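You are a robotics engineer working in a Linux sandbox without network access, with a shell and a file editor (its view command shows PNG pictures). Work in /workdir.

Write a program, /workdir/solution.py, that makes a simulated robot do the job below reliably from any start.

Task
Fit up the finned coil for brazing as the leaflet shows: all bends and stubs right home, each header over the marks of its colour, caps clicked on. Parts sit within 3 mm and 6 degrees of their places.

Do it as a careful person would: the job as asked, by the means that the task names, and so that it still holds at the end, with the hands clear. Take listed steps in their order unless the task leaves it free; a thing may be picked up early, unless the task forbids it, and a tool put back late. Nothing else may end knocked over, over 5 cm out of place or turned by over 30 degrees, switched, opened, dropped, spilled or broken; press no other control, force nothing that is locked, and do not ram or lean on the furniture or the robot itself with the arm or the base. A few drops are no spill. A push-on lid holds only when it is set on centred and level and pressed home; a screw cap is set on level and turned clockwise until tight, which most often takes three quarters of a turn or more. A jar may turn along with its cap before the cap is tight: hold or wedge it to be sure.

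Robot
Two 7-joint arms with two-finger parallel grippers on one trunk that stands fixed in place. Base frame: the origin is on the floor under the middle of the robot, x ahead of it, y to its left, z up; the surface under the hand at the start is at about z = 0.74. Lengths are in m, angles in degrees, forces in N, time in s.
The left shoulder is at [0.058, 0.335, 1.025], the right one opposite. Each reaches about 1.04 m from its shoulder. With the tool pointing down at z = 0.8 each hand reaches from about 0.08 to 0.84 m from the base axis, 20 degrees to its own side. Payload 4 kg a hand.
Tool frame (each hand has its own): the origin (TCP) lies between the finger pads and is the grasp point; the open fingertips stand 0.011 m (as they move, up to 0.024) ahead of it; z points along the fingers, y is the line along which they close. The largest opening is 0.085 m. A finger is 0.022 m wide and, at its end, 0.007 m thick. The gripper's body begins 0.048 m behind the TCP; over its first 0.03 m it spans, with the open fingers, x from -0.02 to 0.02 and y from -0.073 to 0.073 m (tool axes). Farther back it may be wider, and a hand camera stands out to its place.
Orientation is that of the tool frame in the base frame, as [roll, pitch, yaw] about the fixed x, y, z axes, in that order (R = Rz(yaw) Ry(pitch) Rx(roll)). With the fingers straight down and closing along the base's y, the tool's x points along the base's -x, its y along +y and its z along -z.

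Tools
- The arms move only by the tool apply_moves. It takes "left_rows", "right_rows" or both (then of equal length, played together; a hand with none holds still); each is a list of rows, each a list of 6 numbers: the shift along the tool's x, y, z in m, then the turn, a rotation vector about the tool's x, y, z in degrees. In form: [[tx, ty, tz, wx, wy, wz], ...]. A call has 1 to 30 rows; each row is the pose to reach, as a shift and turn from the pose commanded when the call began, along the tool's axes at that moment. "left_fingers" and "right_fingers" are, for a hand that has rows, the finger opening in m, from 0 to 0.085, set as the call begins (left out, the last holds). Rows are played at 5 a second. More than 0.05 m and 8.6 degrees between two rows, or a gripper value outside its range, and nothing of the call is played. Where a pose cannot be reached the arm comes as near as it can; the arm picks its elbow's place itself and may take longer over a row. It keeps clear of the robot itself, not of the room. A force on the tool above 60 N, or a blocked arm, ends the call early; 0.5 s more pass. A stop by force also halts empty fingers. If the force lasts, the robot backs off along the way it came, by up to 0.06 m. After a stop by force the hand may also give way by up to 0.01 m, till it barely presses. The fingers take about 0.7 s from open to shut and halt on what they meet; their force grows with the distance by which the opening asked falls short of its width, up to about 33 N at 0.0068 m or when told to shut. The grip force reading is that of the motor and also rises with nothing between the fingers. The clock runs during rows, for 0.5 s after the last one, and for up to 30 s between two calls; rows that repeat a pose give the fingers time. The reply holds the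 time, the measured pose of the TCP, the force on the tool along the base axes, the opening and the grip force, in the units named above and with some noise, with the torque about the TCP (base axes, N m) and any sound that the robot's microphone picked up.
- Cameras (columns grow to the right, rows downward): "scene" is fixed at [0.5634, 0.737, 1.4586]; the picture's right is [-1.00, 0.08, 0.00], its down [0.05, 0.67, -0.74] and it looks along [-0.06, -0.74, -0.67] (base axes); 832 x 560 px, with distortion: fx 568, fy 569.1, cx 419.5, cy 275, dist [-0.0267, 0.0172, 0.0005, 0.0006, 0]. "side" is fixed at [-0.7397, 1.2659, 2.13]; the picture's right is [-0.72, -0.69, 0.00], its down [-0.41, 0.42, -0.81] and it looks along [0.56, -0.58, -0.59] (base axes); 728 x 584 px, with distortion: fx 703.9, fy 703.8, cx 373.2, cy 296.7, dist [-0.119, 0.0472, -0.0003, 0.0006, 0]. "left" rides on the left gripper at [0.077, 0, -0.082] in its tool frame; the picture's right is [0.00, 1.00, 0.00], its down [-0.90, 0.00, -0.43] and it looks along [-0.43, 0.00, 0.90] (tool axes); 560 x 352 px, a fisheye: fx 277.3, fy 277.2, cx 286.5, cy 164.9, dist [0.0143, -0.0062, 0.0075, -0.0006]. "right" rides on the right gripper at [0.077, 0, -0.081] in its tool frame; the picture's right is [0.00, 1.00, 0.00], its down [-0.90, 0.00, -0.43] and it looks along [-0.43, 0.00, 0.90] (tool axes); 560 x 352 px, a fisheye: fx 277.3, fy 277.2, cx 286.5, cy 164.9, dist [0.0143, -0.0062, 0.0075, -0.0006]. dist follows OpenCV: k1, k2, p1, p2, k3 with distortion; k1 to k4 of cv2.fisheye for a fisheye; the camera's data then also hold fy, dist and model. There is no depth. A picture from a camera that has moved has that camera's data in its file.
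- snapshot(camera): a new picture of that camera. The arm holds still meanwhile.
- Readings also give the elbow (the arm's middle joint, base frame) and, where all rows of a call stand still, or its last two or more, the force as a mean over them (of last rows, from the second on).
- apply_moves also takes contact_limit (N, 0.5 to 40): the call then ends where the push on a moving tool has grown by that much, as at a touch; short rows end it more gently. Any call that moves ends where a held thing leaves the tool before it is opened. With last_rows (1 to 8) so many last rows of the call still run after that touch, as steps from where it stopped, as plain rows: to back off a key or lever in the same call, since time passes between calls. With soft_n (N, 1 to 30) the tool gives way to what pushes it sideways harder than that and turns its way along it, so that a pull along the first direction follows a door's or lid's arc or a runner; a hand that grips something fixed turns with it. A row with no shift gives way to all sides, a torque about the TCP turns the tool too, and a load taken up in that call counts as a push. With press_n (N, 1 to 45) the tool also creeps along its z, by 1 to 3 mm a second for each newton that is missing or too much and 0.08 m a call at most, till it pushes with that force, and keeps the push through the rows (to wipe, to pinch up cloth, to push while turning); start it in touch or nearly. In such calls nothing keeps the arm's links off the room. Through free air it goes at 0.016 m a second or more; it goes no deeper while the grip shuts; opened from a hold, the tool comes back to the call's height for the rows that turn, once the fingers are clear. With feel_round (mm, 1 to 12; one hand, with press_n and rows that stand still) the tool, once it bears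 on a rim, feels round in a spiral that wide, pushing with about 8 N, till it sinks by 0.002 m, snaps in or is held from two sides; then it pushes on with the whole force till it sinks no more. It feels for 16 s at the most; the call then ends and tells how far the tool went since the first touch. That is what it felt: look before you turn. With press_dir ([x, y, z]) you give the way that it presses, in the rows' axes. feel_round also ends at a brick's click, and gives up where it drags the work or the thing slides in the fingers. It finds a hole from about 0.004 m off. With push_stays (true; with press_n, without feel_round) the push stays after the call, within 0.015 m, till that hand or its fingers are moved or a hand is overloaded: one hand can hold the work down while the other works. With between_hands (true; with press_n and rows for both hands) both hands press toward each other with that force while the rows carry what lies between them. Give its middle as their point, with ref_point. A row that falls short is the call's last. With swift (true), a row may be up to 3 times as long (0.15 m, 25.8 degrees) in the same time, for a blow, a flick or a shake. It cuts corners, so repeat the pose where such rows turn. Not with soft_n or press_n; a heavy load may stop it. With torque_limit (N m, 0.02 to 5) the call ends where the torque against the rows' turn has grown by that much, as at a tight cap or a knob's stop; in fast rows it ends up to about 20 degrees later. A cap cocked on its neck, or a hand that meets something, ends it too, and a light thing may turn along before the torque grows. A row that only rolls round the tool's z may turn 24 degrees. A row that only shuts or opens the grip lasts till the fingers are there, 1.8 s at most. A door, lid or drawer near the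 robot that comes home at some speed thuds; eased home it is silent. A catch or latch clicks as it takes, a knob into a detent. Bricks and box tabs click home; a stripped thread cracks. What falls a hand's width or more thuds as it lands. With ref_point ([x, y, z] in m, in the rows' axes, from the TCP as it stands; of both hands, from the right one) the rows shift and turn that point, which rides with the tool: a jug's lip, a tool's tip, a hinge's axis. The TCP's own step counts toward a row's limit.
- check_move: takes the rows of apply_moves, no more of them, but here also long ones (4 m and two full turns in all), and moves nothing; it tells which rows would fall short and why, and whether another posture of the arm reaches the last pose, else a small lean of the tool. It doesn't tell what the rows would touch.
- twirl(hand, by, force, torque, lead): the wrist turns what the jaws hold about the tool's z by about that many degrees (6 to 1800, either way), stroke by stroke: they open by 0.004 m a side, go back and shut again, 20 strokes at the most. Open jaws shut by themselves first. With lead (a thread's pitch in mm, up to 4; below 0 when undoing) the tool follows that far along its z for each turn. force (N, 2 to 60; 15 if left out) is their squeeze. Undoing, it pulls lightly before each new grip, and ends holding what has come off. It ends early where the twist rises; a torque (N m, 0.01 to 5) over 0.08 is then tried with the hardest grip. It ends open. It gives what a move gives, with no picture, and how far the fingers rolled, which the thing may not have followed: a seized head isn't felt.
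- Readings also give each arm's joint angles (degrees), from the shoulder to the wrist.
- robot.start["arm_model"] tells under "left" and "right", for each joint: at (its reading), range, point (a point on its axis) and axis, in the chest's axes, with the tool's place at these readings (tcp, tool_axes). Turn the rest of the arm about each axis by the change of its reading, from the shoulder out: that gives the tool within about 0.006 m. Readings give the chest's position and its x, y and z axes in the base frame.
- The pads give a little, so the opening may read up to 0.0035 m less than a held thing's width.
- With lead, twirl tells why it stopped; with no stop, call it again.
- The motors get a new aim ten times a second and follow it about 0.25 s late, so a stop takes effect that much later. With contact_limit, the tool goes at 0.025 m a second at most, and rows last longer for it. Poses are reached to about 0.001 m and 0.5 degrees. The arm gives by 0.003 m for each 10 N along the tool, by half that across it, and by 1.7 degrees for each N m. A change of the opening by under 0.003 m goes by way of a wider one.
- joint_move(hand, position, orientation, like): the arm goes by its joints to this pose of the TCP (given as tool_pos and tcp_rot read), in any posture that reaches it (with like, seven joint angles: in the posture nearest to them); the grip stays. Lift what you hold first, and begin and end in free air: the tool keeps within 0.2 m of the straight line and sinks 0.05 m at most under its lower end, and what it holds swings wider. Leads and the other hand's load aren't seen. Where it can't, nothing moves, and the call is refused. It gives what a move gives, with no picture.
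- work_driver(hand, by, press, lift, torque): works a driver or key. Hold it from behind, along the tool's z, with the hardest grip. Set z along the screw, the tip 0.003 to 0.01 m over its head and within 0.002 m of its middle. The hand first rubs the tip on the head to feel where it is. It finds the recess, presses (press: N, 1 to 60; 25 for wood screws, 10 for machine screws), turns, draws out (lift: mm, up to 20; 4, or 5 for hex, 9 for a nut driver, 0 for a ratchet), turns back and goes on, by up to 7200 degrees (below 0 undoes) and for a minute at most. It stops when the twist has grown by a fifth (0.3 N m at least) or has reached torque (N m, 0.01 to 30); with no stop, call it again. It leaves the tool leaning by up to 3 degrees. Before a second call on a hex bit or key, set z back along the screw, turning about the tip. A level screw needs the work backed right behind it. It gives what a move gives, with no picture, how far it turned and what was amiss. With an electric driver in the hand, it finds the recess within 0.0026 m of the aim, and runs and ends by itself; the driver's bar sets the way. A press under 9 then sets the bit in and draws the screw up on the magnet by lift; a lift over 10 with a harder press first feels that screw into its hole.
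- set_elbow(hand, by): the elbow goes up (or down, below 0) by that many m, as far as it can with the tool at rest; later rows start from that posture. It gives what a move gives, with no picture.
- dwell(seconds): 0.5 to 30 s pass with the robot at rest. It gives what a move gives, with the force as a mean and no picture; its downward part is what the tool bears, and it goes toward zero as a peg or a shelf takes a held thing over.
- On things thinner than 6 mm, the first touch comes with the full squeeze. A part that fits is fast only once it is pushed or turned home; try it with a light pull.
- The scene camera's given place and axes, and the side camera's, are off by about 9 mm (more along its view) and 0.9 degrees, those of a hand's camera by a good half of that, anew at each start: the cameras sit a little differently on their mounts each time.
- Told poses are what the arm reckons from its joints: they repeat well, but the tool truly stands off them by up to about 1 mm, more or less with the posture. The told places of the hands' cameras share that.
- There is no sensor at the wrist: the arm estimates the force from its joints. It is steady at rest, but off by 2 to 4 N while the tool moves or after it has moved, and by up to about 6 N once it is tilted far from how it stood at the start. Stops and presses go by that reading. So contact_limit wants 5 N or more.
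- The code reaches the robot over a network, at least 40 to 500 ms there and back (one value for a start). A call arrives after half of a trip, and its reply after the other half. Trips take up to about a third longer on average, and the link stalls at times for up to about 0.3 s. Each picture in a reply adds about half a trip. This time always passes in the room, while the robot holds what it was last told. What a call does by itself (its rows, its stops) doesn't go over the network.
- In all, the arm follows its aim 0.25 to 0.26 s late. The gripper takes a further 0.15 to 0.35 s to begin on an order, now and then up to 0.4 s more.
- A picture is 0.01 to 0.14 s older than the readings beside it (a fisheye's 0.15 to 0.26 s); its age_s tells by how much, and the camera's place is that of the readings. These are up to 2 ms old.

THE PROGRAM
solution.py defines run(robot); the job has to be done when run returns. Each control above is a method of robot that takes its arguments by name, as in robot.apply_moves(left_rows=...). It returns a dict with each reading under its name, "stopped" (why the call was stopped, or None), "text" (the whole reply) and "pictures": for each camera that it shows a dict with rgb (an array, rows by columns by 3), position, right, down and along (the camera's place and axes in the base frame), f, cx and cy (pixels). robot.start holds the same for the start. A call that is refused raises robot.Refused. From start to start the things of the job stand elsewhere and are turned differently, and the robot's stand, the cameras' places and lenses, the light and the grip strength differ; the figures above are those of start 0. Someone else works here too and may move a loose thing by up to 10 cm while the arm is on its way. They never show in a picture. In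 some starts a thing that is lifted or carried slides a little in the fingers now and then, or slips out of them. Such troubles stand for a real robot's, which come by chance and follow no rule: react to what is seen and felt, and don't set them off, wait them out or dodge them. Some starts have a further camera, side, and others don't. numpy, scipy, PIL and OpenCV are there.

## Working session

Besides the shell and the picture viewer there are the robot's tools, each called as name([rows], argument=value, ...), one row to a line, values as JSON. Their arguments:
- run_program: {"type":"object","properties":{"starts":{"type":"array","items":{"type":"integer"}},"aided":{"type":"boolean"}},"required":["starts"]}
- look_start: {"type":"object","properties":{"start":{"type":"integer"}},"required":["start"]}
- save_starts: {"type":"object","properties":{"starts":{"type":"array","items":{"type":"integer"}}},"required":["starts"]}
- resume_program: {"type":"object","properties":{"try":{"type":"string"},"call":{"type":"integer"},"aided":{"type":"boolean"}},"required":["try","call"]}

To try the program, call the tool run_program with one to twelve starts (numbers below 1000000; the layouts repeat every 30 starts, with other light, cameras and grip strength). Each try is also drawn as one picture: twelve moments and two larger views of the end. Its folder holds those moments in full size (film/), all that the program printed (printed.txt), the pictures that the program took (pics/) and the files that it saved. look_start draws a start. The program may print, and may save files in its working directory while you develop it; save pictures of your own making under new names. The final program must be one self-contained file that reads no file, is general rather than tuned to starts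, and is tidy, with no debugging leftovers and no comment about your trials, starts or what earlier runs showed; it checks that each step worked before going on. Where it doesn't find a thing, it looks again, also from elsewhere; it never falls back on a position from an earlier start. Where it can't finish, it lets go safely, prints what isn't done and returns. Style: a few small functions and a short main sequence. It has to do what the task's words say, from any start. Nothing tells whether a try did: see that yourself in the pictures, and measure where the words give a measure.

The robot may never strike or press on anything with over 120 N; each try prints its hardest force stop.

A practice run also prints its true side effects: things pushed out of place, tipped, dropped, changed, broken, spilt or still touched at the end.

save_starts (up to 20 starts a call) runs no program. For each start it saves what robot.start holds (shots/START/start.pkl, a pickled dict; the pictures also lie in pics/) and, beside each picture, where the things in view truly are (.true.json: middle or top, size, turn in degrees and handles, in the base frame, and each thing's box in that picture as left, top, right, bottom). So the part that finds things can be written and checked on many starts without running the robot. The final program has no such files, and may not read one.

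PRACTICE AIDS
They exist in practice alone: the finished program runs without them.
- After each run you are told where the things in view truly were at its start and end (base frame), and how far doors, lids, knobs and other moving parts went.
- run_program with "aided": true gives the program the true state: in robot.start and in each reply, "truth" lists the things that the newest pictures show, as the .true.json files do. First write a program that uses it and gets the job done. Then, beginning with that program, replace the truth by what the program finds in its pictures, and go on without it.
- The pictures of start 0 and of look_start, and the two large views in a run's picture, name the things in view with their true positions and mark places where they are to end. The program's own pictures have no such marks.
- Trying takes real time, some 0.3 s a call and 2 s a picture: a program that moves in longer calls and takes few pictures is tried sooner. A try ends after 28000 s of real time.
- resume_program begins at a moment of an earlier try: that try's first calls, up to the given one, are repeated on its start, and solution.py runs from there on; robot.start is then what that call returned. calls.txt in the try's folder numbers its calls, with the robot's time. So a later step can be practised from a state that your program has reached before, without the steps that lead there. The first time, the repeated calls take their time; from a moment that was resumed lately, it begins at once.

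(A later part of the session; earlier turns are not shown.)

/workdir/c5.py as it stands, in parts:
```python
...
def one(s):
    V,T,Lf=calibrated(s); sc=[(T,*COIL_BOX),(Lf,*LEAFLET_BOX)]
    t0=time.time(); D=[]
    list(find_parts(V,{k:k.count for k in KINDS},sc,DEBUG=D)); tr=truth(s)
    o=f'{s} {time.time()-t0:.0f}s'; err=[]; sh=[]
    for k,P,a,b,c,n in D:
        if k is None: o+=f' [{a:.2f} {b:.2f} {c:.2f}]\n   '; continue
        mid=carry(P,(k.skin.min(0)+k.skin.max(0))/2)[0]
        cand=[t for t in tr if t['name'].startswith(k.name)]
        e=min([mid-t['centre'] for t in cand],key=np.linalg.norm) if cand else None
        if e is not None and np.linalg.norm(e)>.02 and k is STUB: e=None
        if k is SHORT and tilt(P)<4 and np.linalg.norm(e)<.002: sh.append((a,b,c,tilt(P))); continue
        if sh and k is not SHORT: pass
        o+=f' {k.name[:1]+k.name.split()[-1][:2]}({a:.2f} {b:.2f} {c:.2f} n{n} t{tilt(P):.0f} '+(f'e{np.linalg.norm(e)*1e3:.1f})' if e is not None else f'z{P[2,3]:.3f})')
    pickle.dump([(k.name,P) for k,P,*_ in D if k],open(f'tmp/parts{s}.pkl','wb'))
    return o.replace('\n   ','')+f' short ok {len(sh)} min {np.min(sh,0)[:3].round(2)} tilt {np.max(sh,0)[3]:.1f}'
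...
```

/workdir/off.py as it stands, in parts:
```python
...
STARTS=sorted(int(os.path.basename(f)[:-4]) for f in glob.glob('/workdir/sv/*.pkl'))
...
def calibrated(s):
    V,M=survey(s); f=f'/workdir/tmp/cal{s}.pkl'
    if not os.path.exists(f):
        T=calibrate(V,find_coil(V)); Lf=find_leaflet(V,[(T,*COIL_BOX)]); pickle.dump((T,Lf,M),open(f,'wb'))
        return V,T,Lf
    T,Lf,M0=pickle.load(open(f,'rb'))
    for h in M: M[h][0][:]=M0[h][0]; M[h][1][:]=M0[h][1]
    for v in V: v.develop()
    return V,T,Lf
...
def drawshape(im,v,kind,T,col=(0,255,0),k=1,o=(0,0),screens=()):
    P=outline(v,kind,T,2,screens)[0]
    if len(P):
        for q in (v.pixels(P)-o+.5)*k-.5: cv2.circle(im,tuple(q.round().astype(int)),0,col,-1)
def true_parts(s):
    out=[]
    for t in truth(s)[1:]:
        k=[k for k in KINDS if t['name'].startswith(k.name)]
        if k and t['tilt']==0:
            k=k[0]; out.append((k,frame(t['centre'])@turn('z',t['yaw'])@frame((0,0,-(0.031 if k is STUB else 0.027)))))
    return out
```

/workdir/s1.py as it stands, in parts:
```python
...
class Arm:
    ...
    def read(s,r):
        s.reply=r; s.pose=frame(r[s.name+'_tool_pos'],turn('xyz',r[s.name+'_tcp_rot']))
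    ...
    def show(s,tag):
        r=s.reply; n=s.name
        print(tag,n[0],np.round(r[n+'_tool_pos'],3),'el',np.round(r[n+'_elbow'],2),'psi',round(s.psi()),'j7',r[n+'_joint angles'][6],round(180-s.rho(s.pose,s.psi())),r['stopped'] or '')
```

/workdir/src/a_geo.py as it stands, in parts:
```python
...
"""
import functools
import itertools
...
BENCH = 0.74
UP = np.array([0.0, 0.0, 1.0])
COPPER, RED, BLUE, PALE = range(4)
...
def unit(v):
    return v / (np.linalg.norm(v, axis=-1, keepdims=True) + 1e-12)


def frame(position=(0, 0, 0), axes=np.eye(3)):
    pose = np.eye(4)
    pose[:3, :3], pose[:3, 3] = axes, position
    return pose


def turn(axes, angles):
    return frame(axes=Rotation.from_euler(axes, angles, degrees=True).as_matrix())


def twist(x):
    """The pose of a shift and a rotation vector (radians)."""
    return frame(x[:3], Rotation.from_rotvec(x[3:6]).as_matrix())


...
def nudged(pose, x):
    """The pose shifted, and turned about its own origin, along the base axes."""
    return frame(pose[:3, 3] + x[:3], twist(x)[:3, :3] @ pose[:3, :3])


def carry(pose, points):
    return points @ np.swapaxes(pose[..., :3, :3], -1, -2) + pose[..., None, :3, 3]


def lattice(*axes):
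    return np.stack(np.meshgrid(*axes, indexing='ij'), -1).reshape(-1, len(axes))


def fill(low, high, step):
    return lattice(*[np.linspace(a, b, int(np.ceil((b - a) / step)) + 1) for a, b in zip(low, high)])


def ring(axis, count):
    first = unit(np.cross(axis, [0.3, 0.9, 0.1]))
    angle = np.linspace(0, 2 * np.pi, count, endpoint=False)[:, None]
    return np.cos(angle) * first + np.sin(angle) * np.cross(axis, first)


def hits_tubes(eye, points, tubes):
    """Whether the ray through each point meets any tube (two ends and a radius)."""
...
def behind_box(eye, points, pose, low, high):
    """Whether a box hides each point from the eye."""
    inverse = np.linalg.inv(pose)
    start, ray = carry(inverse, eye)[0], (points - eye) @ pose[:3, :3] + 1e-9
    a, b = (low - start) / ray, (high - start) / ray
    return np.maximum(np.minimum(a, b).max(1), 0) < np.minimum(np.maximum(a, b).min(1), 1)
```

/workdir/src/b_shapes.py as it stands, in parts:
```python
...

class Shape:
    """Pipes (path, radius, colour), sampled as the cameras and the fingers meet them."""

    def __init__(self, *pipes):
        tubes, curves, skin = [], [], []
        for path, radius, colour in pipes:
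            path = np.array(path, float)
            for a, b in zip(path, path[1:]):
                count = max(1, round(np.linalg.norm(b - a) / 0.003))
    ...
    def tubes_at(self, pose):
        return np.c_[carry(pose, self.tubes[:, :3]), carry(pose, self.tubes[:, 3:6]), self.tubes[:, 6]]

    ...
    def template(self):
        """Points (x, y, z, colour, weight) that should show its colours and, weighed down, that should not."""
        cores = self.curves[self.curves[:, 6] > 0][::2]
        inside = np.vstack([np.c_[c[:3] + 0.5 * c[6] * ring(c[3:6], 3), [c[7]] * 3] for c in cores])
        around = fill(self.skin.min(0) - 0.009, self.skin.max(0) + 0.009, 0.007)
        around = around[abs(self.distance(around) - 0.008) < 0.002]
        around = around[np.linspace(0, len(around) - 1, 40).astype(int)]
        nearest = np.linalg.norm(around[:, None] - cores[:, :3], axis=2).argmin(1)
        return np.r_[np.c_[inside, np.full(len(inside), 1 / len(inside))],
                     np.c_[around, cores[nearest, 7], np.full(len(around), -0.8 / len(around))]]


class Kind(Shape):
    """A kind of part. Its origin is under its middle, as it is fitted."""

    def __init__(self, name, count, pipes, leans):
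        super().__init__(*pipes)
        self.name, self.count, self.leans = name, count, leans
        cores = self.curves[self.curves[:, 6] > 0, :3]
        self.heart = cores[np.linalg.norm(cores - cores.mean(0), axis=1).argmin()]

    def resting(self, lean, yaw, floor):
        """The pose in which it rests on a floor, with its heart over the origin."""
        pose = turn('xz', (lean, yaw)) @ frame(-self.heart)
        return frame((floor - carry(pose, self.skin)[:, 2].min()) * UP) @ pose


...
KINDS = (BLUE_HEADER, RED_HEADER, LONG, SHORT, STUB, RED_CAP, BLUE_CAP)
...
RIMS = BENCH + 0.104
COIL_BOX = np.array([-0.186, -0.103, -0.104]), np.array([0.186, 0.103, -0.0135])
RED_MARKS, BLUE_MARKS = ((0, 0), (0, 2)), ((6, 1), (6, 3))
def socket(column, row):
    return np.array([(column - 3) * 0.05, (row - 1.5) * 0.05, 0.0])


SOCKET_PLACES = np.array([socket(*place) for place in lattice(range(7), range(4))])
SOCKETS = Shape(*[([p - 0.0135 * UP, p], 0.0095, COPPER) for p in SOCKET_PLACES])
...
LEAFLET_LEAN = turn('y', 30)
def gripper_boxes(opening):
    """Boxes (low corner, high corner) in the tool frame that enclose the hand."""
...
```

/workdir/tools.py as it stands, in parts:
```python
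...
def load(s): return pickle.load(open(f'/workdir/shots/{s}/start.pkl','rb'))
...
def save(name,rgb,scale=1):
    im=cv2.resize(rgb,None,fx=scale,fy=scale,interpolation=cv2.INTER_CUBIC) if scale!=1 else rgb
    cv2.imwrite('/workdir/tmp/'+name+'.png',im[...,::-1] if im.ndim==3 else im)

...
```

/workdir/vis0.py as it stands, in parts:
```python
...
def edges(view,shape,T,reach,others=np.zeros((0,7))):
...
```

View /workdir/tmp/a.png

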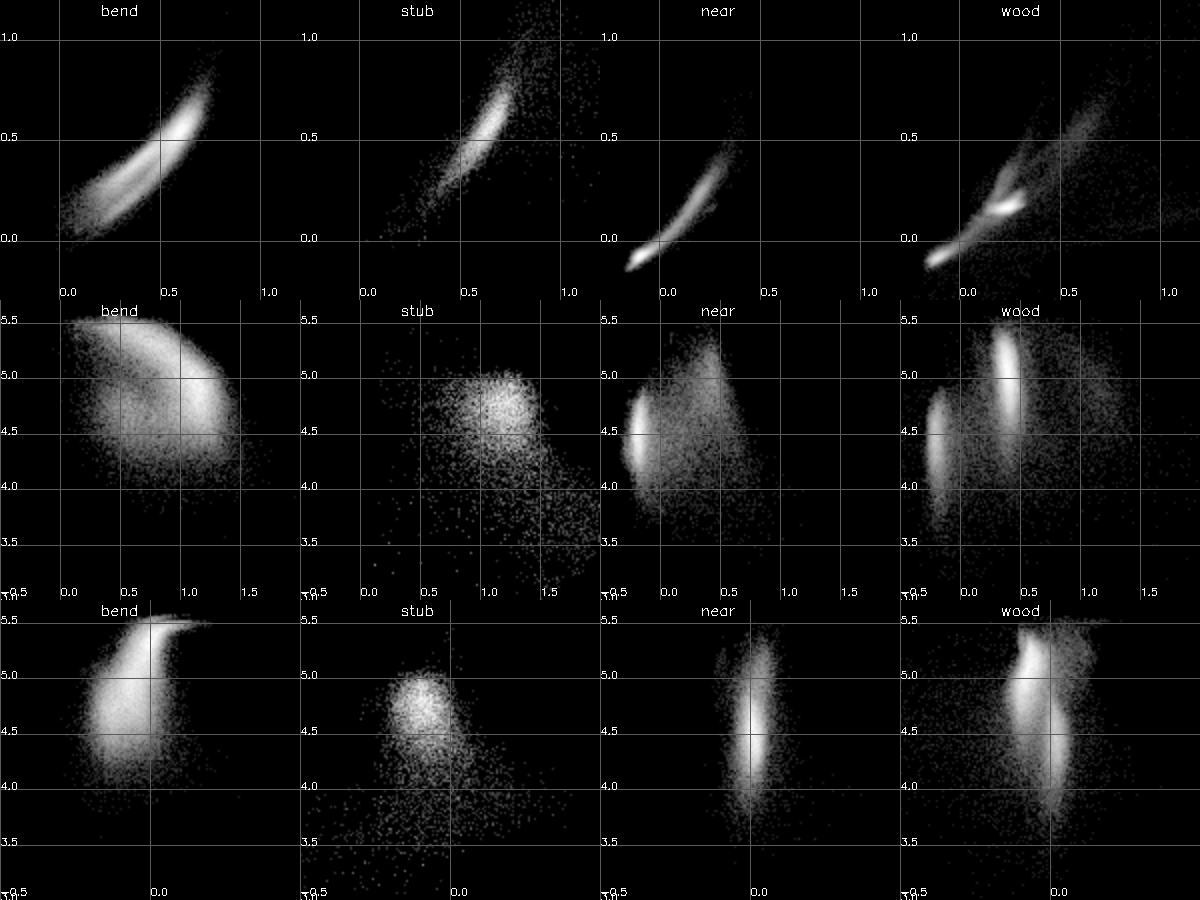

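```bash
cd /workdir && cat > src/c_view.py <<'EOF'


# ---------------------------------------------------------------- seeing

def ramp(value, low, high):
    return np.clip((value - low) / (high - low), 0, 1)


class View:
    """A picture of a hand camera, with what each pixel's colour says. mount and gain are that camera's corrections."""

    def __init__(self, picture, hand, opening, mount, gain):
        self.lens, self.hand, self.opening, self.mount, self.gain = picture, hand, opening, mount, gain
        self.told = frame(picture['position'], np.c_[picture['right'], picture['down'], picture['along']])
        self.boxes = []
        self.develop()

    def develop(self):
        self.rgb = cv2.GaussianBlur((self.lens['rgb'] * self.gain).astype(np.float32), (0, 0), 0.7)
        red, green, blue = np.moveaxis(np.log(self.rgb + 4), 2, 0)
        warm, yellow = red - green, green - blue
        paints = np.dstack([ramp(warm, 0.32, 0.42) * ramp(yellow - 0.5 * warm, -0.06, 0.02),
                            ramp(warm, 0.45, 0.65) * ramp(yellow - 0.35 * warm, 0.05, -0.05),
                            ramp(-warm - yellow, 0.4, 0.65)])
        self.colours = np.dstack([cv2.morphologyEx(paints, cv2.MORPH_CLOSE, np.ones((5, 5))),
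                                  ramp(abs(warm), 0.2, 0.12) * ramp(green, 4.0, 4.6)])
        self.clear = np.pad(np.ones(np.subtract(warm.shape, 8), np.uint8), 4)
        for low, high in gripper_boxes(self.opening)[:7]:
            corners = self.pixels(carry(self.hand, fill(np.maximum(low, (-1, -1, -0.06)) - 0.001, high + 0.001, 0.02)))
            cv2.fillConvexPoly(self.clear, cv2.convexHull(corners.astype(np.int32)), 0)

    @property
    def camera(self):
        return self.told @ twist(self.mount)

    def pixels(self, points):
        camera, lens = self.camera.astype(np.float32), self.lens
        x, y, z = np.moveaxis((points.astype(np.float32) - camera[:3, 3]) @ camera[:3, :3], -1, 0)
        radius = np.hypot(x, y) + 1e-9
        angle = np.arctan2(radius, z)
        scale = angle * np.polyval(np.float32([*lens['dist'][::-1], 1]), np.minimum(angle, 1.3) ** 2) / radius
        return np.stack([lens['f'] * x * scale + lens['cx'], lens['fy'] * y * scale + lens['cy']], -1).astype(np.float32)

    def past(self, boxes=(), parts=()):
        """The same view, blind behind boxes (pose, low, high) and where parts (shape, pose) show."""
        view = copy.copy(self)
        view.boxes, view.clear = [*self.boxes, *boxes], self.clear.copy()
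        for shape, pose in parts:
            ends = carry(pose, shape.tubes[:, :6].reshape(-1, 3)).reshape(-1, 2, 3)
            widths = 2 * shape.tubes[:, 6] * self.lens['f'] / np.linalg.norm(ends - self.camera[:3, 3], axis=2).min(1)
            for (a, b), width in zip(self.pixels(ends).round().astype(int).tolist(), widths):
                cv2.line(view.clear, a, b, 0, int(min(width, 200)) + 3)
        return view

    def sees(self, points):
        """Which points are in plain sight, and the pixels of those."""
        column, row = np.clip(self.pixels(points).round().astype(int), 0, np.subtract(self.clear.shape[::-1], 1)).T
        seen = (self.clear[row, column] > 0) & (np.hypot(column - self.lens['cx'], row - self.lens['cy']) < self.lens['f'])
        for box in self.boxes:
            seen[seen] = ~behind_box(self.camera[:3, 3], points[seen], *box)
        return seen, (row[seen], column[seen])


def evidence(views, points):
    """For each point and colour, how well the views that see it agree on that colour, from 0 to 1."""
    total, count = np.zeros((len(points), 4), np.float32), np.zeros((len(points), 1), np.float32)
    for view in views:
        near = np.flatnonzero(((points[:, :2] - view.camera[:2, 3]) ** 2).sum(1) < 0.5 ** 2)
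        seen, pixels = view.sees(points[near])
        total[near[seen]] += view.colours[pixels]
        count[near[seen]] += 1
    return (total / (count + 0.5)) ** 2


class Field:
    """The evidence of some views, on a grid."""

    def __init__(self, views, low, high, step):
        self.axes = [np.arange(a, b + step / 2, step) for a, b in zip(low, high)]
        self.low, self.step = np.array(low), step
        self.values = evidence(views, lattice(*self.axes)).reshape(*map(len, self.axes), 4)

    def renew(self, views, spot, reach):
        """Takes the evidence round a spot anew."""
        x, y = (np.flatnonzero(abs(axis - middle) < reach) for axis, middle in zip(self.axes, spot))
        points = lattice(self.axes[0][x], self.axes[1][y], self.axes[2])
        self.values[np.ix_(x, y)] = evidence(views, points).reshape(len(x), len(y), -1, 4)

    def match(self, template, poses, spots):
        """The template's scores, for each of the poses shifted to each of the spots (x, y)."""
        margin = int(np.ceil(abs(carry(poses, template[:, :3])[..., :2]).max() / self.step)) + 1
        values = np.pad(self.values, ((margin, margin), (margin, margin), (1, 1), (0, 0)))
        strides = np.array(values.strides[:3]) // values.itemsize
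        base = (((spots - self.low[:2]) / self.step).round().astype(int) + margin) @ strides[:2]
        cells = ((carry(poses, template[:, :3]) - self.low * UP) / self.step).round().astype(int)
        cells[..., 2] = np.clip(cells[..., 2] + 1, 0, values.shape[2] - 1)
        return np.array([values.take(base[:, None] + cell @ strides + template[:, 3].astype(int)) @ template[:, 4] for cell in cells])


def best_match(scores, poses, spots):
    pose, spot = np.unravel_index(scores.argmax(), scores.shape)
    return frame((*spots[spot], 0)) @ poses[pose]


HUES = np.array([[1, -0.5, -0.5], [1, -1, 0], [-0.7, 0, 0.7]], np.float32)


def outline(view, shape, pose, reach):
    """Points of the shape's outline in a view: their places, normals per pixel, and where and how clearly an edge lies."""
    eye, curves = view.camera[:3, 3], shape.curves
    middle = carry(pose, curves[:, :3])
    normal = np.cross(curves[:, 3:6] @ pose[:3, :3].T, unit(middle - eye))
    keep = np.tile(np.linalg.norm(normal, axis=1) > 0.25, 2)
    normal, curves = np.r_[unit(normal), -unit(normal)], np.r_[curves, curves]
    points = np.r_[middle, middle] + normal * curves[:, 6:7]
    for gap in (0.003, -0.002):
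        keep[keep] = view.sees((points + gap * normal)[keep])[0]
    for gap in (0.0015, 0.003):
        keep[keep] = ~hits_tubes(eye, (points + gap * normal)[keep], shape.tubes_at(pose))
    points, normal, hue = points[keep], normal[keep], HUES[curves[keep, 7].astype(int)]
    if not len(points):
        return points, normal, np.zeros(0), np.zeros(0)
    pixel = np.linalg.norm(points - eye, axis=1)[:, None] / view.lens['f']
    steps = np.arange(-int(2 * reach) - 5, int(2 * reach) + 6) / 2
    lines = view.pixels(points[:, None] + (normal * pixel)[:, None] * steps[:, None])
    rgb = cv2.remap(view.rgb, lines, None, cv2.INTER_LINEAR, borderMode=cv2.BORDER_REPLICATE)
    tint = (np.log(rgb + 4) * hue[:, None]).sum(2)
    drop = np.clip(tint[:, :-10] - tint[:, 10:], 0, 0.4)
    score = drop * (np.linalg.norm(np.sqrt(rgb[:, 4:-6]) - np.sqrt(rgb[:, 6:-4]), axis=2)
                    + 5 * np.maximum(tint[:, 4:-6] - tint[:, 6:-4], 0))
    line, peak = np.arange(len(points)), np.clip(score.argmax(1), 1, score.shape[1] - 2)
    before, top, after = (score[line, peak + i] for i in (-1, 0, 1))
    offset = steps[5:-5][peak] + np.clip(0.25 * (before - after) / np.minimum(before - 2 * top + after, -1e-9), -0.5, 0.5)
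    return points, normal / pixel, offset, ramp(drop[line, peak], 0.08, 0.28) * (top >= np.maximum(before, after))


def robust_step(slopes, offsets, weights, spread, moved, scale):
    """The step that best explains the offsets, with a prior of that spread about a start that it has moved from."""
    step, prior = np.zeros(len(spread)), np.diag(np.asarray(spread, float) ** -2)
    for _ in range(4):
        weighed = slopes.T * (0.3 * weights / (1 + ((offsets - slopes @ step) / scale) ** 2))
        step = np.linalg.solve(weighed @ slopes + prior, weighed @ offsets - prior @ moved)
    return step


def fit(views, shape, pose, spread, reaches=(7, 5, 3, 3), mounts=()):
    """Moves the shape (and any given camera mounts) until its outline lies on the pictures' edges.

    Returns the pose and, for each view, the share of the outline that was found there and that outline's length.
    """
    spread = np.r_[spread, np.tile([0.005] * 3 + [0.01] * 3, len(mounts)), 0.5]
    moved = np.r_[np.zeros(6), *mounts, 0]
    for reach in reaches:
        found = [outline(view, shape, pose, reach) for view in views]
        slopes = []
        for view, (points, normal, _, _) in zip(views, found):
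            axes, eye = view.camera[:3, :3], view.camera[:3, 3]
            by_mount = -np.c_[normal @ axes, np.cross(points - eye, normal) @ axes]
            slopes.append(np.hstack([normal, np.cross(points - pose[:3, 3], normal),
                                     *[by_mount * (mount is view.mount) for mount in mounts], np.ones((len(points), 1))]))
        offsets, weights = (np.concatenate([f[i] for f in found]) for i in (2, 3))
        step = robust_step(np.vstack(slopes), offsets, weights, spread, moved, reach / 4)
        pose, moved = nudged(pose, step), moved + np.r_[step[:-1], 0]
        for i, mount in enumerate(mounts):
            mount += step[6 * i + 6:6 * i + 12]
    hits = [(weight * (abs(offset - slope @ step) < 1.2)).sum() for slope, (_, _, offset, weight) in zip(slopes, found)]
    return pose, np.array(hits), np.array([len(slope) for slope in slopes])
EOF
cat > src/d_find.py <<'EOF'


# ---------------------------------------------------------------- finding things

AREA = np.array([0.14, -0.72]), np.array([0.94, 0.64])
FLAT = (0.01, 0.01, 1e-5, 1e-5, 1e-5, 0.1)
FREE = (0.006, 0.006, 0.006, 0.15, 0.15, 0.15)


def find_coil(views):
    """The coil's pose, roughly, from its pale plate, its sockets and its marks; None if it isn't in sight."""
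    plate = RIMS + COIL_BOX[1][2]
    field = Field(views, (*AREA[0], plate), (*AREA[1], plate), 0.005)
    around = fill((-0.205, -0.122, 0), (0.205, 0.122, 0), 0.03)
    marks = [np.vstack([socket(*place) + 0.015 * ring(UP, 6) for place in places]) for places in (RED_MARKS, BLUE_MARKS)]
    template = np.r_[weighed(fill((-0.175, -0.095, 0), (0.175, 0.095, 0), 0.051), PALE, 1), weighed(SOCKET_PLACES, PALE, -0.7),
                     weighed(around[(abs(around[:, :2]) > (0.2, 0.12)).any(1)], PALE, -0.7),
                     weighed(marks[0], RED, 0.5), weighed(marks[1], BLUE, 0.5)]
    pale = ndimage.uniform_filter(field.values[:, :, 0, PALE], 30)
    spots = np.argwhere(pale >= 0.6 * pale.max()) * field.step + AREA[0]
    poses = np.array([frame(plate * UP) @ turn('z', yaw) for yaw in range(0, 360, 3)])
    scores = field.match(template, poses, spots)
    return frame((RIMS - plate) * UP) @ best_match(scores, poses, spots) if scores.max() > 0.25 else None


def find_leaflet(views):
    """The pose of the leaflet's face, from the middle of its lower edge; None if it isn't in sight."""
    field = Field(views, (0.3, -0.6, BENCH), (1.15, 0.6, BENCH + 0.28), 0.01)
    around = fill((0, -0.232, -0.02), (0, 0.232, 0.22), 0.03)
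    template = np.r_[weighed(fill((0, -0.2, 0.012), (0, 0.2, 0.2), 0.04), PALE, 1),
                     weighed(around[(abs(around[:, 1]) > 0.23) | (around[:, 2] < 0)], PALE, -1)]
    poses = np.array([frame(BENCH * UP) @ turn('z', yaw) @ LEAFLET_LEAN for yaw in range(-45, 46, 3)])
    spots = fill((0.4, -0.35), (1.0, 0.35), 0.01)
    scores = field.match(template, poses, spots)
    return best_match(scores, poses, spots) if scores.max() > 0.2 else None


def calibrate(views, coil):
    """Corrects the cameras' mounts on the grid of sockets and their colours on the plate. Returns the coil's pose."""
    mounts = list({id(view.mount): view.mount for view in views}.values())
    coil = fit(close_to(views, coil[:2, 3], 0.4), SOCKETS, coil, FLAT, (8, 8, 6, 4, 3, 3), mounts)[0]
    plate = carry(coil, fill((-0.125, -0.05, COIL_BOX[1][2]), (0.125, 0.05, COIL_BOX[1][2]), 0.0501))
    for mount in mounts:
        own = [view for view in views if view.mount is mount]
        white = np.median(np.vstack([view.rgb[view.sees(plate)[1]] for view in own]), axis=0)
        own[0].gain *= np.clip(white[1] / white, 0.85, 1.15)
    for view in views:
        view.develop()
    return coil


def close_to(views, spot, reach=0.45):
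    return [view for view in views if np.linalg.norm(view.camera[:2, 3] - spot) < reach]


def likeness(views, kind, pose):
    points, colour, weight = np.hsplit(kind.template, (3, 4))
    return float(weight[:, 0] @ np.take_along_axis(evidence(views, carry(pose, points)), colour.astype(int), 1)[:, 0])


def find_parts(views, wanted, area=AREA, DEBUG=None):
    """Yields (kind, pose) for up to wanted[kind] parts that rest on the bench, a tray or its rails."""
    field = Field(views, (*area[0], BENCH + 0.004), (*area[1], BENCH + 0.08), 0.004)
    for kind, count in wanted.items():
        rests = np.array([kind.resting(lean, yaw, BENCH + floor) for lean in kind.leans for floor in (0, 0.009, 0.021)
                          for yaw in range(0, 360, 12)])
        spots = np.argwhere(field.values[..., int(kind.curves[0, 7])].max(2) > 0.3) * field.step + field.low[:2]
        scores = field.match(kind.template, rests, spots)
        for i in range(count + 1):
            if not len(spots) or scores.max() < 0.1: break
            spot = spots[scores.max(0).argmax()]
            distance, near = np.linalg.norm(spots - spot, axis=1), close_to(views, spot)
            tries = []
            for poses, local in zip(np.split(rests, len(kind.leans)), np.split(scores * (distance < 0.02), len(kind.leans))):
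                if local.max() > 0.6 * scores.max():
                    pose, hits, length = fit(near, kind, best_match(local, poses, spots), FREE)
                    tries.append((likeness(near, kind, pose), hits.sum() / max(length.sum(), 1), (length > 10).sum(), pose))
            b, c, n, pose = max(tries, key=lambda t: t[0] + t[1])
            DEBUG.append((kind if i < count else None, pose, scores.max(), b, c, n))
            if i == count: break
            views = [view.past(parts=[(kind, pose)]) for view in views]
            field.renew(close_to(views, spot, 0.6), spot, 0.11)
            scores[:, distance < 0.14] = field.match(kind.template, rests, spots[distance < 0.14])
            yield kind, pose
EOF
python3 - <<'EOF'
s=open('/workdir/src/b_shapes.py').read()
a=s.index("        cores = self.curves[self.curves[:, 6] > 0][::2]"); b=s.index("class Kind")
s=s[:a]+'''        cores = self.curves[self.curves[:, 6] > 0][::2]
        around = fill(self.skin.min(0) - 0.009, self.skin.max(0) + 0.009, 0.0035)
        around = around[abs(self.distance(around) - 0.008) < 0.001]
        around = around[np.linspace(0, len(around) - 1, 48).astype(int)]
        colours = np.unique(cores[:, 7])
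        inside = [np.vstack([c[:3] + 0.5 * c[6] * ring(c[3:6], 3) for c in cores if c[7] == colour]) for colour in colours]
        return np.vstack([weighed(around, colours[0], -0.8)] + [weighed(*pair, 1 / len(colours)) for pair in zip(inside, colours)])


'''+s[b:]
s=s.replace("class Shape:",'''def weighed(points, colour, weight):
    return np.c_[points, np.full(len(points), colour), np.full(len(points), weight / len(points))]


class Shape:''')
open('/workdir/src/b_shapes.py','w').write(s)
s=open('/workdir/src/a_geo.py').read()
s=s.replace("import functools","import copy\nimport functools")
open('/workdir/src/a_geo.py','w').write(s)
s=open('/workdir/off.py').read()
s=s.replace("find_leaflet(V,[(T,*COIL_BOX)])","find_leaflet([v.past([(T,*COIL_BOX)]) for v in V])").replace("outline(v,kind,T,2,screens)","outline(v,kind,T,2)")
open('/workdir/off.py','w').write(s)
s=open('/workdir/c5.py').read()
s=s.replace("find_parts(V,{k:k.count for k in KINDS},sc,DEBUG=D)","find_parts([v.past(sc) for v in V],{k:k.count for k in KINDS},DEBUG=D)").replace("<.002","<.003")
open('/workdir/c5.py','w').write(s)
EOF
OMP_NUM_THREADS=1 python3 c5.py
```

```text
0 12s bhe(0.31 0.22 0.67 n7 t6 z0.744) [0.28 0.29 0.63] rhe(0.48 0.43 0.90 n9 t0 z0.749) [0.17 0.18 0.34] lbe(0.63 0.65 0.65 n12 t0 e1.0) lbe(0.61 0.65 0.68 n12 t1 e1.3) [0.43 0.38 0.40] sbe(0.60 0.58 0.57 n9 t5 e1.4) sbe(0.58 0.57 0.59 n7 t4 e1.2) [0.41 0.35 0.30] sst(0.76 0.85 0.92 n13 t0 e2.4) sst(0.73 0.77 0.86 n5 t2 e1.7) sst(0.68 0.66 0.98 n4 t1 z0.740) sst(0.61 0.52 0.92 n2 t3 e2.6) [0.17 0.04 0.42] rca(0.78 0.63 0.90 n5 t2 z0.740) [0.54 0.28 0.51] bca(0.81 0.66 0.89 n8 t2 z0.760) short ok 8 min [0.44 0.44 0.59] tilt 3.6
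1 11s bhe(0.48 0.44 0.71 n13 t1 z0.751) [0.25 0.29 0.52] rhe(0.47 0.49 0.84 n12 t0 z0.751) [0.29 0.26 0.25] lbe(0.59 0.65 0.60 n13 t1 e1.1) lbe(0.59 0.66 0.65 n12 t0 e1.5) [0.51 0.47 0.37] sbe(0.65 0.64 0.63 n7 t5 e1.4) sbe(0.53 0.59 0.80 n8 t9 e1.1) [0.33 0.19 0.39] sst(0.77 0.81 0.89 n7 t3 z0.740) sst(0.75 0.85 0.87 n10 t1 e1.5) sst(0.70 0.64 0.72 n8 t94 e2.0) sst(0.62 0.53 0.69 n8 t92 e2.0) rca(0.87 0.73 0.84 n8 t18 z0.746) [0.55 0.23 0.42] bca(0.85 0.79 0.81 n12 t1 z0.762) short ok 8 min [0.61 0.63 0.65] tilt 1.8
2 11s bhe(0.28 0.24 0.68 n9 t1 z0.750) [0.22 0.24 0.65] rhe(0.45 0.38 0.87 n10 t0 z0.750) [0.19 0.17 0.42] lbe(0.56 0.58 0.65 n10 t3 e1.0) lbe(0.53 0.55 0.63 n12 t4 e1.1) [0.41 0.34 0.34] [0.37 0.20 0.39] sst(0.76 0.82 0.82 n10 t2 e0.7) sst(0.75 0.63 0.70 n4 t84 z0.742) sst(0.73 0.75 0.92 n6 t1 e1.0) sst(0.67 0.67 0.91 n4 t5 e1.2) rca(0.79 0.65 0.92 n5 t2 z0.742) [0.54 0.25 0.63] bca(0.83 0.76 0.86 n7 t0 z0.761) short ok 10 min [0.52 0.51 0.64] tilt 1.9
3 12s bhe(0.35 0.25 0.68 n7 t1 z0.740) [0.27 0.29 0.66] rhe(0.45 0.43 0.91 n10 t1 z0.749) [0.20 0.24 0.42] lbe(0.71 0.79 0.67 n12 t2 e2.1) lbe(0.69 0.76 0.70 n10 t1 e2.1) [0.53 0.49 0.47] [0.41 0.33 0.35] sst(0.76 0.81 0.91 n7 t1 z0.740) sst(0.76 0.81 0.95 n7 t1 e2.1) sst(0.73 0.73 0.95 n5 t1 e1.7) sst(0.71 0.67 0.86 n5 t29 e2.1) [0.15 0.05 0.33] rca(0.79 0.69 0.89 n5 t3 z0.741) [0.53 0.27 0.64] bca(0.82 0.75 0.93 n7 t1 z0.759) short ok 10 min [0.63 0.67 0.64] tilt 3.1
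4 10s bhe(0.38 0.35 0.71 n9 t1 z0.750) [0.25 0.25 0.61] rhe(0.44 0.40 0.89 n9 t1 z0.750) [0.19 0.18 0.35] lbe(0.65 0.71 0.68 n12 t1 e0.8) lbe(0.62 0.72 0.68 n12 t0 e0.6) [0.44 0.40 0.32] [0.42 0.39 0.42] sst(0.81 0.87 0.89 n13 t0 e1.0) sst(0.74 0.75 0.91 n5 t2 z0.739) sst(0.69 0.72 0.94 n5 t5 e1.6) sst(0.68 0.69 0.89 n4 t2 e1.5) rca(0.84 0.69 0.97 n5 t3 z0.742) [0.54 0.31 0.72] bca(0.81 0.77 0.93 n7 t1 z0.761) short ok 10 min [0.54 0.57 0.64] tilt 3.5
5 11s bhe(0.34 0.28 0.70 n9 t5 z0.746) [0.27 0.28 0.64] rhe(0.49 0.43 0.90 n10 t0 z0.750) [0.17 0.16 0.34] lbe(0.69 0.76 0.66 n12 t3 e1.1) lbe(0.68 0.74 0.69 n10 t1 e1.5) [0.46 0.46 0.32] [0.34 0.31 0.33] sst(0.79 0.83 0.91 n12 t1 e1.5) sst(0.76 0.76 0.88 n5 t2 e2.0) sst(0.75 0.81 0.82 n10 t1 z0.738) sst(0.74 0.78 0.92 n7 t1 e1.4) [0.15 0.13 0.51] rca(0.81 0.70 0.90 n5 t2 z0.743) [0.54 0.41 0.39] bca(0.82 0.78 0.92 n7 t1 z0.761) short ok 10 min [0.57 0.59 0.65] tilt 2.4
6 10s bhe(0.36 0.24 0.65 n10 t6 z0.745) [0.27 0.32 0.62] rhe(0.52 0.52 0.86 n11 t3 z0.750) [0.19 0.19 0.26] lbe(0.73 0.78 0.62 n12 t1 e1.0) lbe(0.72 0.79 0.65 n12 t3 e0.5) [0.49 0.44 0.40] sbe(0.59 0.65 0.76 n5 t10 e1.2) [0.38 0.37 0.43] sst(0.83 0.81 0.76 n9 t3 e0.9) sst(0.77 0.84 0.89 n10 t0 e0.7) sst(0.75 0.74 0.90 n9 t0 e1.7) sst(0.74 0.77 0.95 n6 t1 z0.739) [0.15 0.04 0.23] rca(0.87 0.76 0.83 n10 t16 z0.744) [0.50 0.24 0.41] bca(0.86 0.83 0.87 n12 t3 z0.760) short ok 9 min [0.61 0.56 0.57] tilt 1.8
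7 10s bhe(0.37 0.31 0.63 n9 t0 z0.748) [0.27 0.27 0.50] rhe(0.46 0.47 0.69 n10 t1 z0.749) [0.20 0.19 0.42] lbe(0.61 0.66 0.63 n12 t3 e1.4) lbe(0.61 0.65 0.56 n12 t4 e2.7) [0.52 0.49 0.37] [0.39 0.41 0.56] sst(0.77 0.84 0.84 n9 t2 e2.6) sst(0.75 0.79 0.85 n7 t2 z0.741) sst(0.73 0.62 0.87 n5 t84 e1.7) sst(0.66 0.74 0.85 n5 t1 e2.5) rca(0.83 0.69 0.96 n6 t2 z0.741) [0.48 0.35 0.36] bca(0.81 0.70 0.80 n10 t1 z0.761) short ok 10 min [0.68 0.66 0.65] tilt 2.2
8 11s bhe(0.36 0.26 0.71 n12 t5 z0.746) [0.28 0.30 0.59] rhe(0.51 0.53 0.88 n12 t0 z0.750) [0.20 0.19 0.39] lbe(0.71 0.71 0.71 n11 t6 e1.3) lbe(0.70 0.77 0.70 n13 t1 e1.7) [0.51 0.48 0.45] [0.37 0.33 0.37] sst(0.85 0.83 0.82 n12 t0 e1.7) sst(0.77 0.84 0.92 n11 t0 e1.6) sst(0.77 0.83 0.91 n8 t2 z0.740) sst(0.75 0.74 0.92 n6 t2 e1.1) [0.16 0.12 0.27] rca(0.84 0.68 0.94 n5 t6 z0.740) [0.58 0.34 0.43] bca(0.85 0.76 0.97 n6 t1 z0.741) short ok 10 min [0.6  0.6  0.63] tilt 2.7
9 12s bhe(0.39 0.27 0.69 n10 t0 z0.740) [0.23 0.27 0.59] rhe(0.48 0.48 0.88 n12 t0 z0.750) [0.19 0.16 0.38] lbe(0.57 0.60 0.61 n9 t3 e1.4) lbe(0.57 0.67 0.66 n12 t1 e0.8) [0.46 0.43 0.38] sbe(0.54 0.61 0.50 n9 t9 e406.1) [0.47 0.46 0.62] sst(0.71 0.74 0.80 n7 t1 z0.740) sst(0.70 0.70 0.80 n8 t1 e2.3) sst(0.49 0.40 0.62 n4 t90 z0.771) sst(0.21 0.06 0.49 n2 t24 z0.747) [0.13 0.02 0.65] rca(0.84 0.75 0.94 n6 t90 z0.750) [0.58 0.34 0.40] bca(0.83 0.80 0.84 n8 t1 z0.760) short ok 9 min [0.5  0.46 0.62] tilt 2.9
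10 12s bhe(0.40 0.26 0.68 n9 t1 z0.740) [0.29 0.26 0.51] rhe(0.50 0.51 0.81 n14 t2 z0.750) [0.34 0.32 0.13] lbe(0.76 0.76 0.80 n10 t8 e1.3) lbe(0.68 0.75 0.67 n12 t0 e0.6) [0.43 0.37 0.45] sbe(0.51 0.47 0.59 n5 t9 e5.3) [0.39 0.36 0.32] sst(0.80 0.87 0.92 n11 t0 e1.8) sst(0.79 0.87 0.85 n11 t2 e1.1) sst(0.75 0.77 0.94 n6 t1 z0.739) sst(0.75 0.75 0.96 n5 t1 e1.3) [0.12 0.07 0.45] rca(0.81 0.75 0.80 n8 t3 z0.761) [0.54 0.33 0.41] bca(0.85 0.80 0.90 n10 t3 z0.760) short ok 9 min [0.52 0.52 0.65] tilt 2.7
11 12s bhe(0.48 0.41 0.73 n13 t6 z0.746) [0.28 0.30 0.56] rhe(0.49 0.52 0.88 n12 t0 z0.750) [0.19 0.18 0.34] lbe(0.70 0.74 0.68 n13 t2 e0.9) lbe(0.68 0.74 0.73 n12 t2 e1.3) [0.42 0.41 0.36] [0.37 0.37 0.35] sst(0.80 0.87 0.89 n13 t0 z0.739) sst(0.75 0.82 0.93 n9 t2 e1.5) sst(0.74 0.85 0.90 n10 t0 e1.6) sst(0.73 0.75 0.88 n5 t3 e1.3) rca(0.86 0.74 0.88 n8 t2 z0.741) [0.54 0.23 0.44] bca(0.86 0.82 0.89 n12 t3 z0.761) short ok 10 min [0.51 0.48 0.64] tilt 3.5
12 12s bhe(0.43 0.41 0.66 n13 t99 z0.758) [0.29 0.30 0.59] rhe(0.51 0.49 0.83 n12 t1 z0.749) [0.17 0.17 0.43] lbe(0.67 0.68 0.59 n11 t5 e2.1) lbe(0.65 0.70 0.68 n9 t1 e1.0) [0.46 0.46 0.32] [0.38 0.21 0.40] sst(0.78 0.68 0.86 n6 t96 e2.4) sst(0.72 0.64 0.84 n5 t85 z0.744) sst(0.69 0.71 0.71 n8 t3 e2.2) sst(0.61 0.63 0.79 n12 t2 e1.5) [0.15 0.07 0.35] rca(0.84 0.71 0.91 n6 t8 z0.743) [0.51 0.32 0.37] bca(0.83 0.78 0.90 n8 t2 z0.760) short ok 10 min [0.56 0.56 0.66] tilt 3.1
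29 12s bhe(0.32 0.24 0.61 n7 t1 z0.741) [0.29 0.28 0.54] rhe(0.48 0.47 0.74 n11 t1 z0.750) [0.19 0.19 0.27] lbe(0.71 0.77 0.61 n14 t0 e1.8) lbe(0.69 0.73 0.61 n15 t1 e1.7) [0.46 0.38 0.39] sbe(0.54 0.53 0.71 n3 t5 e0.5) [0.48 0.54 0.38] sst(0.83 0.74 0.84 n13 t81 z0.747) sst(0.80 0.83 0.79 n12 t1 e1.0) sst(0.78 0.79 0.67 n12 t4 e2.8) sst(0.69 0.70 0.95 n5 t2 e1.5) [0.16 0.12 0.35] rca(0.85 0.79 0.73 n12 t5 z0.762) [0.43 0.27 0.27] bca(0.86 0.82 0.77 n12 t8 z0.762) short ok 9 min [0.49 0.48 0.61] tilt 3.5
```

```bash
cd /workdir && cat >> off.py <<'EOF'
KN={k.name:k for k in KINDS}
def found(s): return [(KN[n],P) for n,P in pickle.load(open(f'/workdir/tmp/parts{s}.pkl','rb'))]
def crop(v,kind,P,size=200,what='rgb',draw=True,span=None):
    uv=v.pixels(carry(P,kind.skin)); c=(uv.max(0)+uv.min(0))/2; k=min(8,0.85*size/np.ptp(uv,axis=0).max()) if span is None else span
    o=c-size/2/k
    src=np.clip(v.lens['rgb']*1.3,0,255).astype(np.uint8) if what=='rgb' else (np.clip(np.dstack([v.colours[...,0]+v.colours[...,1],v.colours[...,0]*.8,v.colours[...,2]]),0,1)*255).astype(np.uint8)
    im=cv2.warpAffine(src,np.array([[k,0,k*(.5-o[0])-.5],[0,k,k*(.5-o[1])-.5]]),(size,size),flags=cv2.INTER_CUBIC)
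    if draw:
        X,n,off,w=outline(v,kind,P,3)
        for q,ww,of in zip((v.pixels(X)-o+.5)*k-.5,w,off): cv2.circle(im,tuple(q.round().astype(int)),0,(0,255,0) if ww>.5 and abs(of)<1.2 else (255,0,255),-1)
    return im
def bestviews(V,kind,P,n):
    c=carry(P,kind.heart)[0]
    V=[v for v in V if v.sees(carry(P,kind.skin[::20]))[0].mean()>.8]
    return sorted(V,key=lambda v:np.linalg.norm(v.camera[:3,3]-c))[:n]
def sheet(rows,name='a'):
    w=max(len(r) for r in rows); save(name,np.vstack([np.hstack(r+[r[0]*0]*(w-len(r))) for r in rows if r]))
EOF
cat > c7.py <<'EOF'
from off import *
rows=[]
for s,names in ((2,['blue header','red header','long bend']),(12,['blue header']),(5,['short bend','blue header'])):
    V,T,Lf=calibrated(s); V=[v.past([(T,*COIL_BOX),(Lf,*LEAFLET_BOX)]) for v in V]
    for n in names:
        k,P=[f for f in found(s) if f[0].name==n][0]
        vs=bestviews(V,k,P,4); rows.append([crop(v,k,P,230,w) for v in vs for w in ('rgb','c')])
sheet(rows)
E={}
for s in STARTS:
    F=found(s)
    for k,P in true_parts(s):
        c=[(Q[:3,3]+Q[:3,2]*.03-P[:3,3]-UP*.03) for kk,Q in F if kk is k]; e=min(c,key=np.linalg.norm)
        if np.linalg.norm(e)<.006: E.setdefault(k.name,[]).append(e*1e3)
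for k,e in E.items(): print(k,np.mean(e,0),np.std(e,0))
EOF
python3 c7.py
```

```text
short bend [ 0.075 -0.333 -0.218] [0.629 0.612 0.706]
long bend [ 0.091  0.015 -0.248] [0.927 0.82  0.623]
stub [-0.189  0.072 -0.916] [0.902 0.823 0.742]
```

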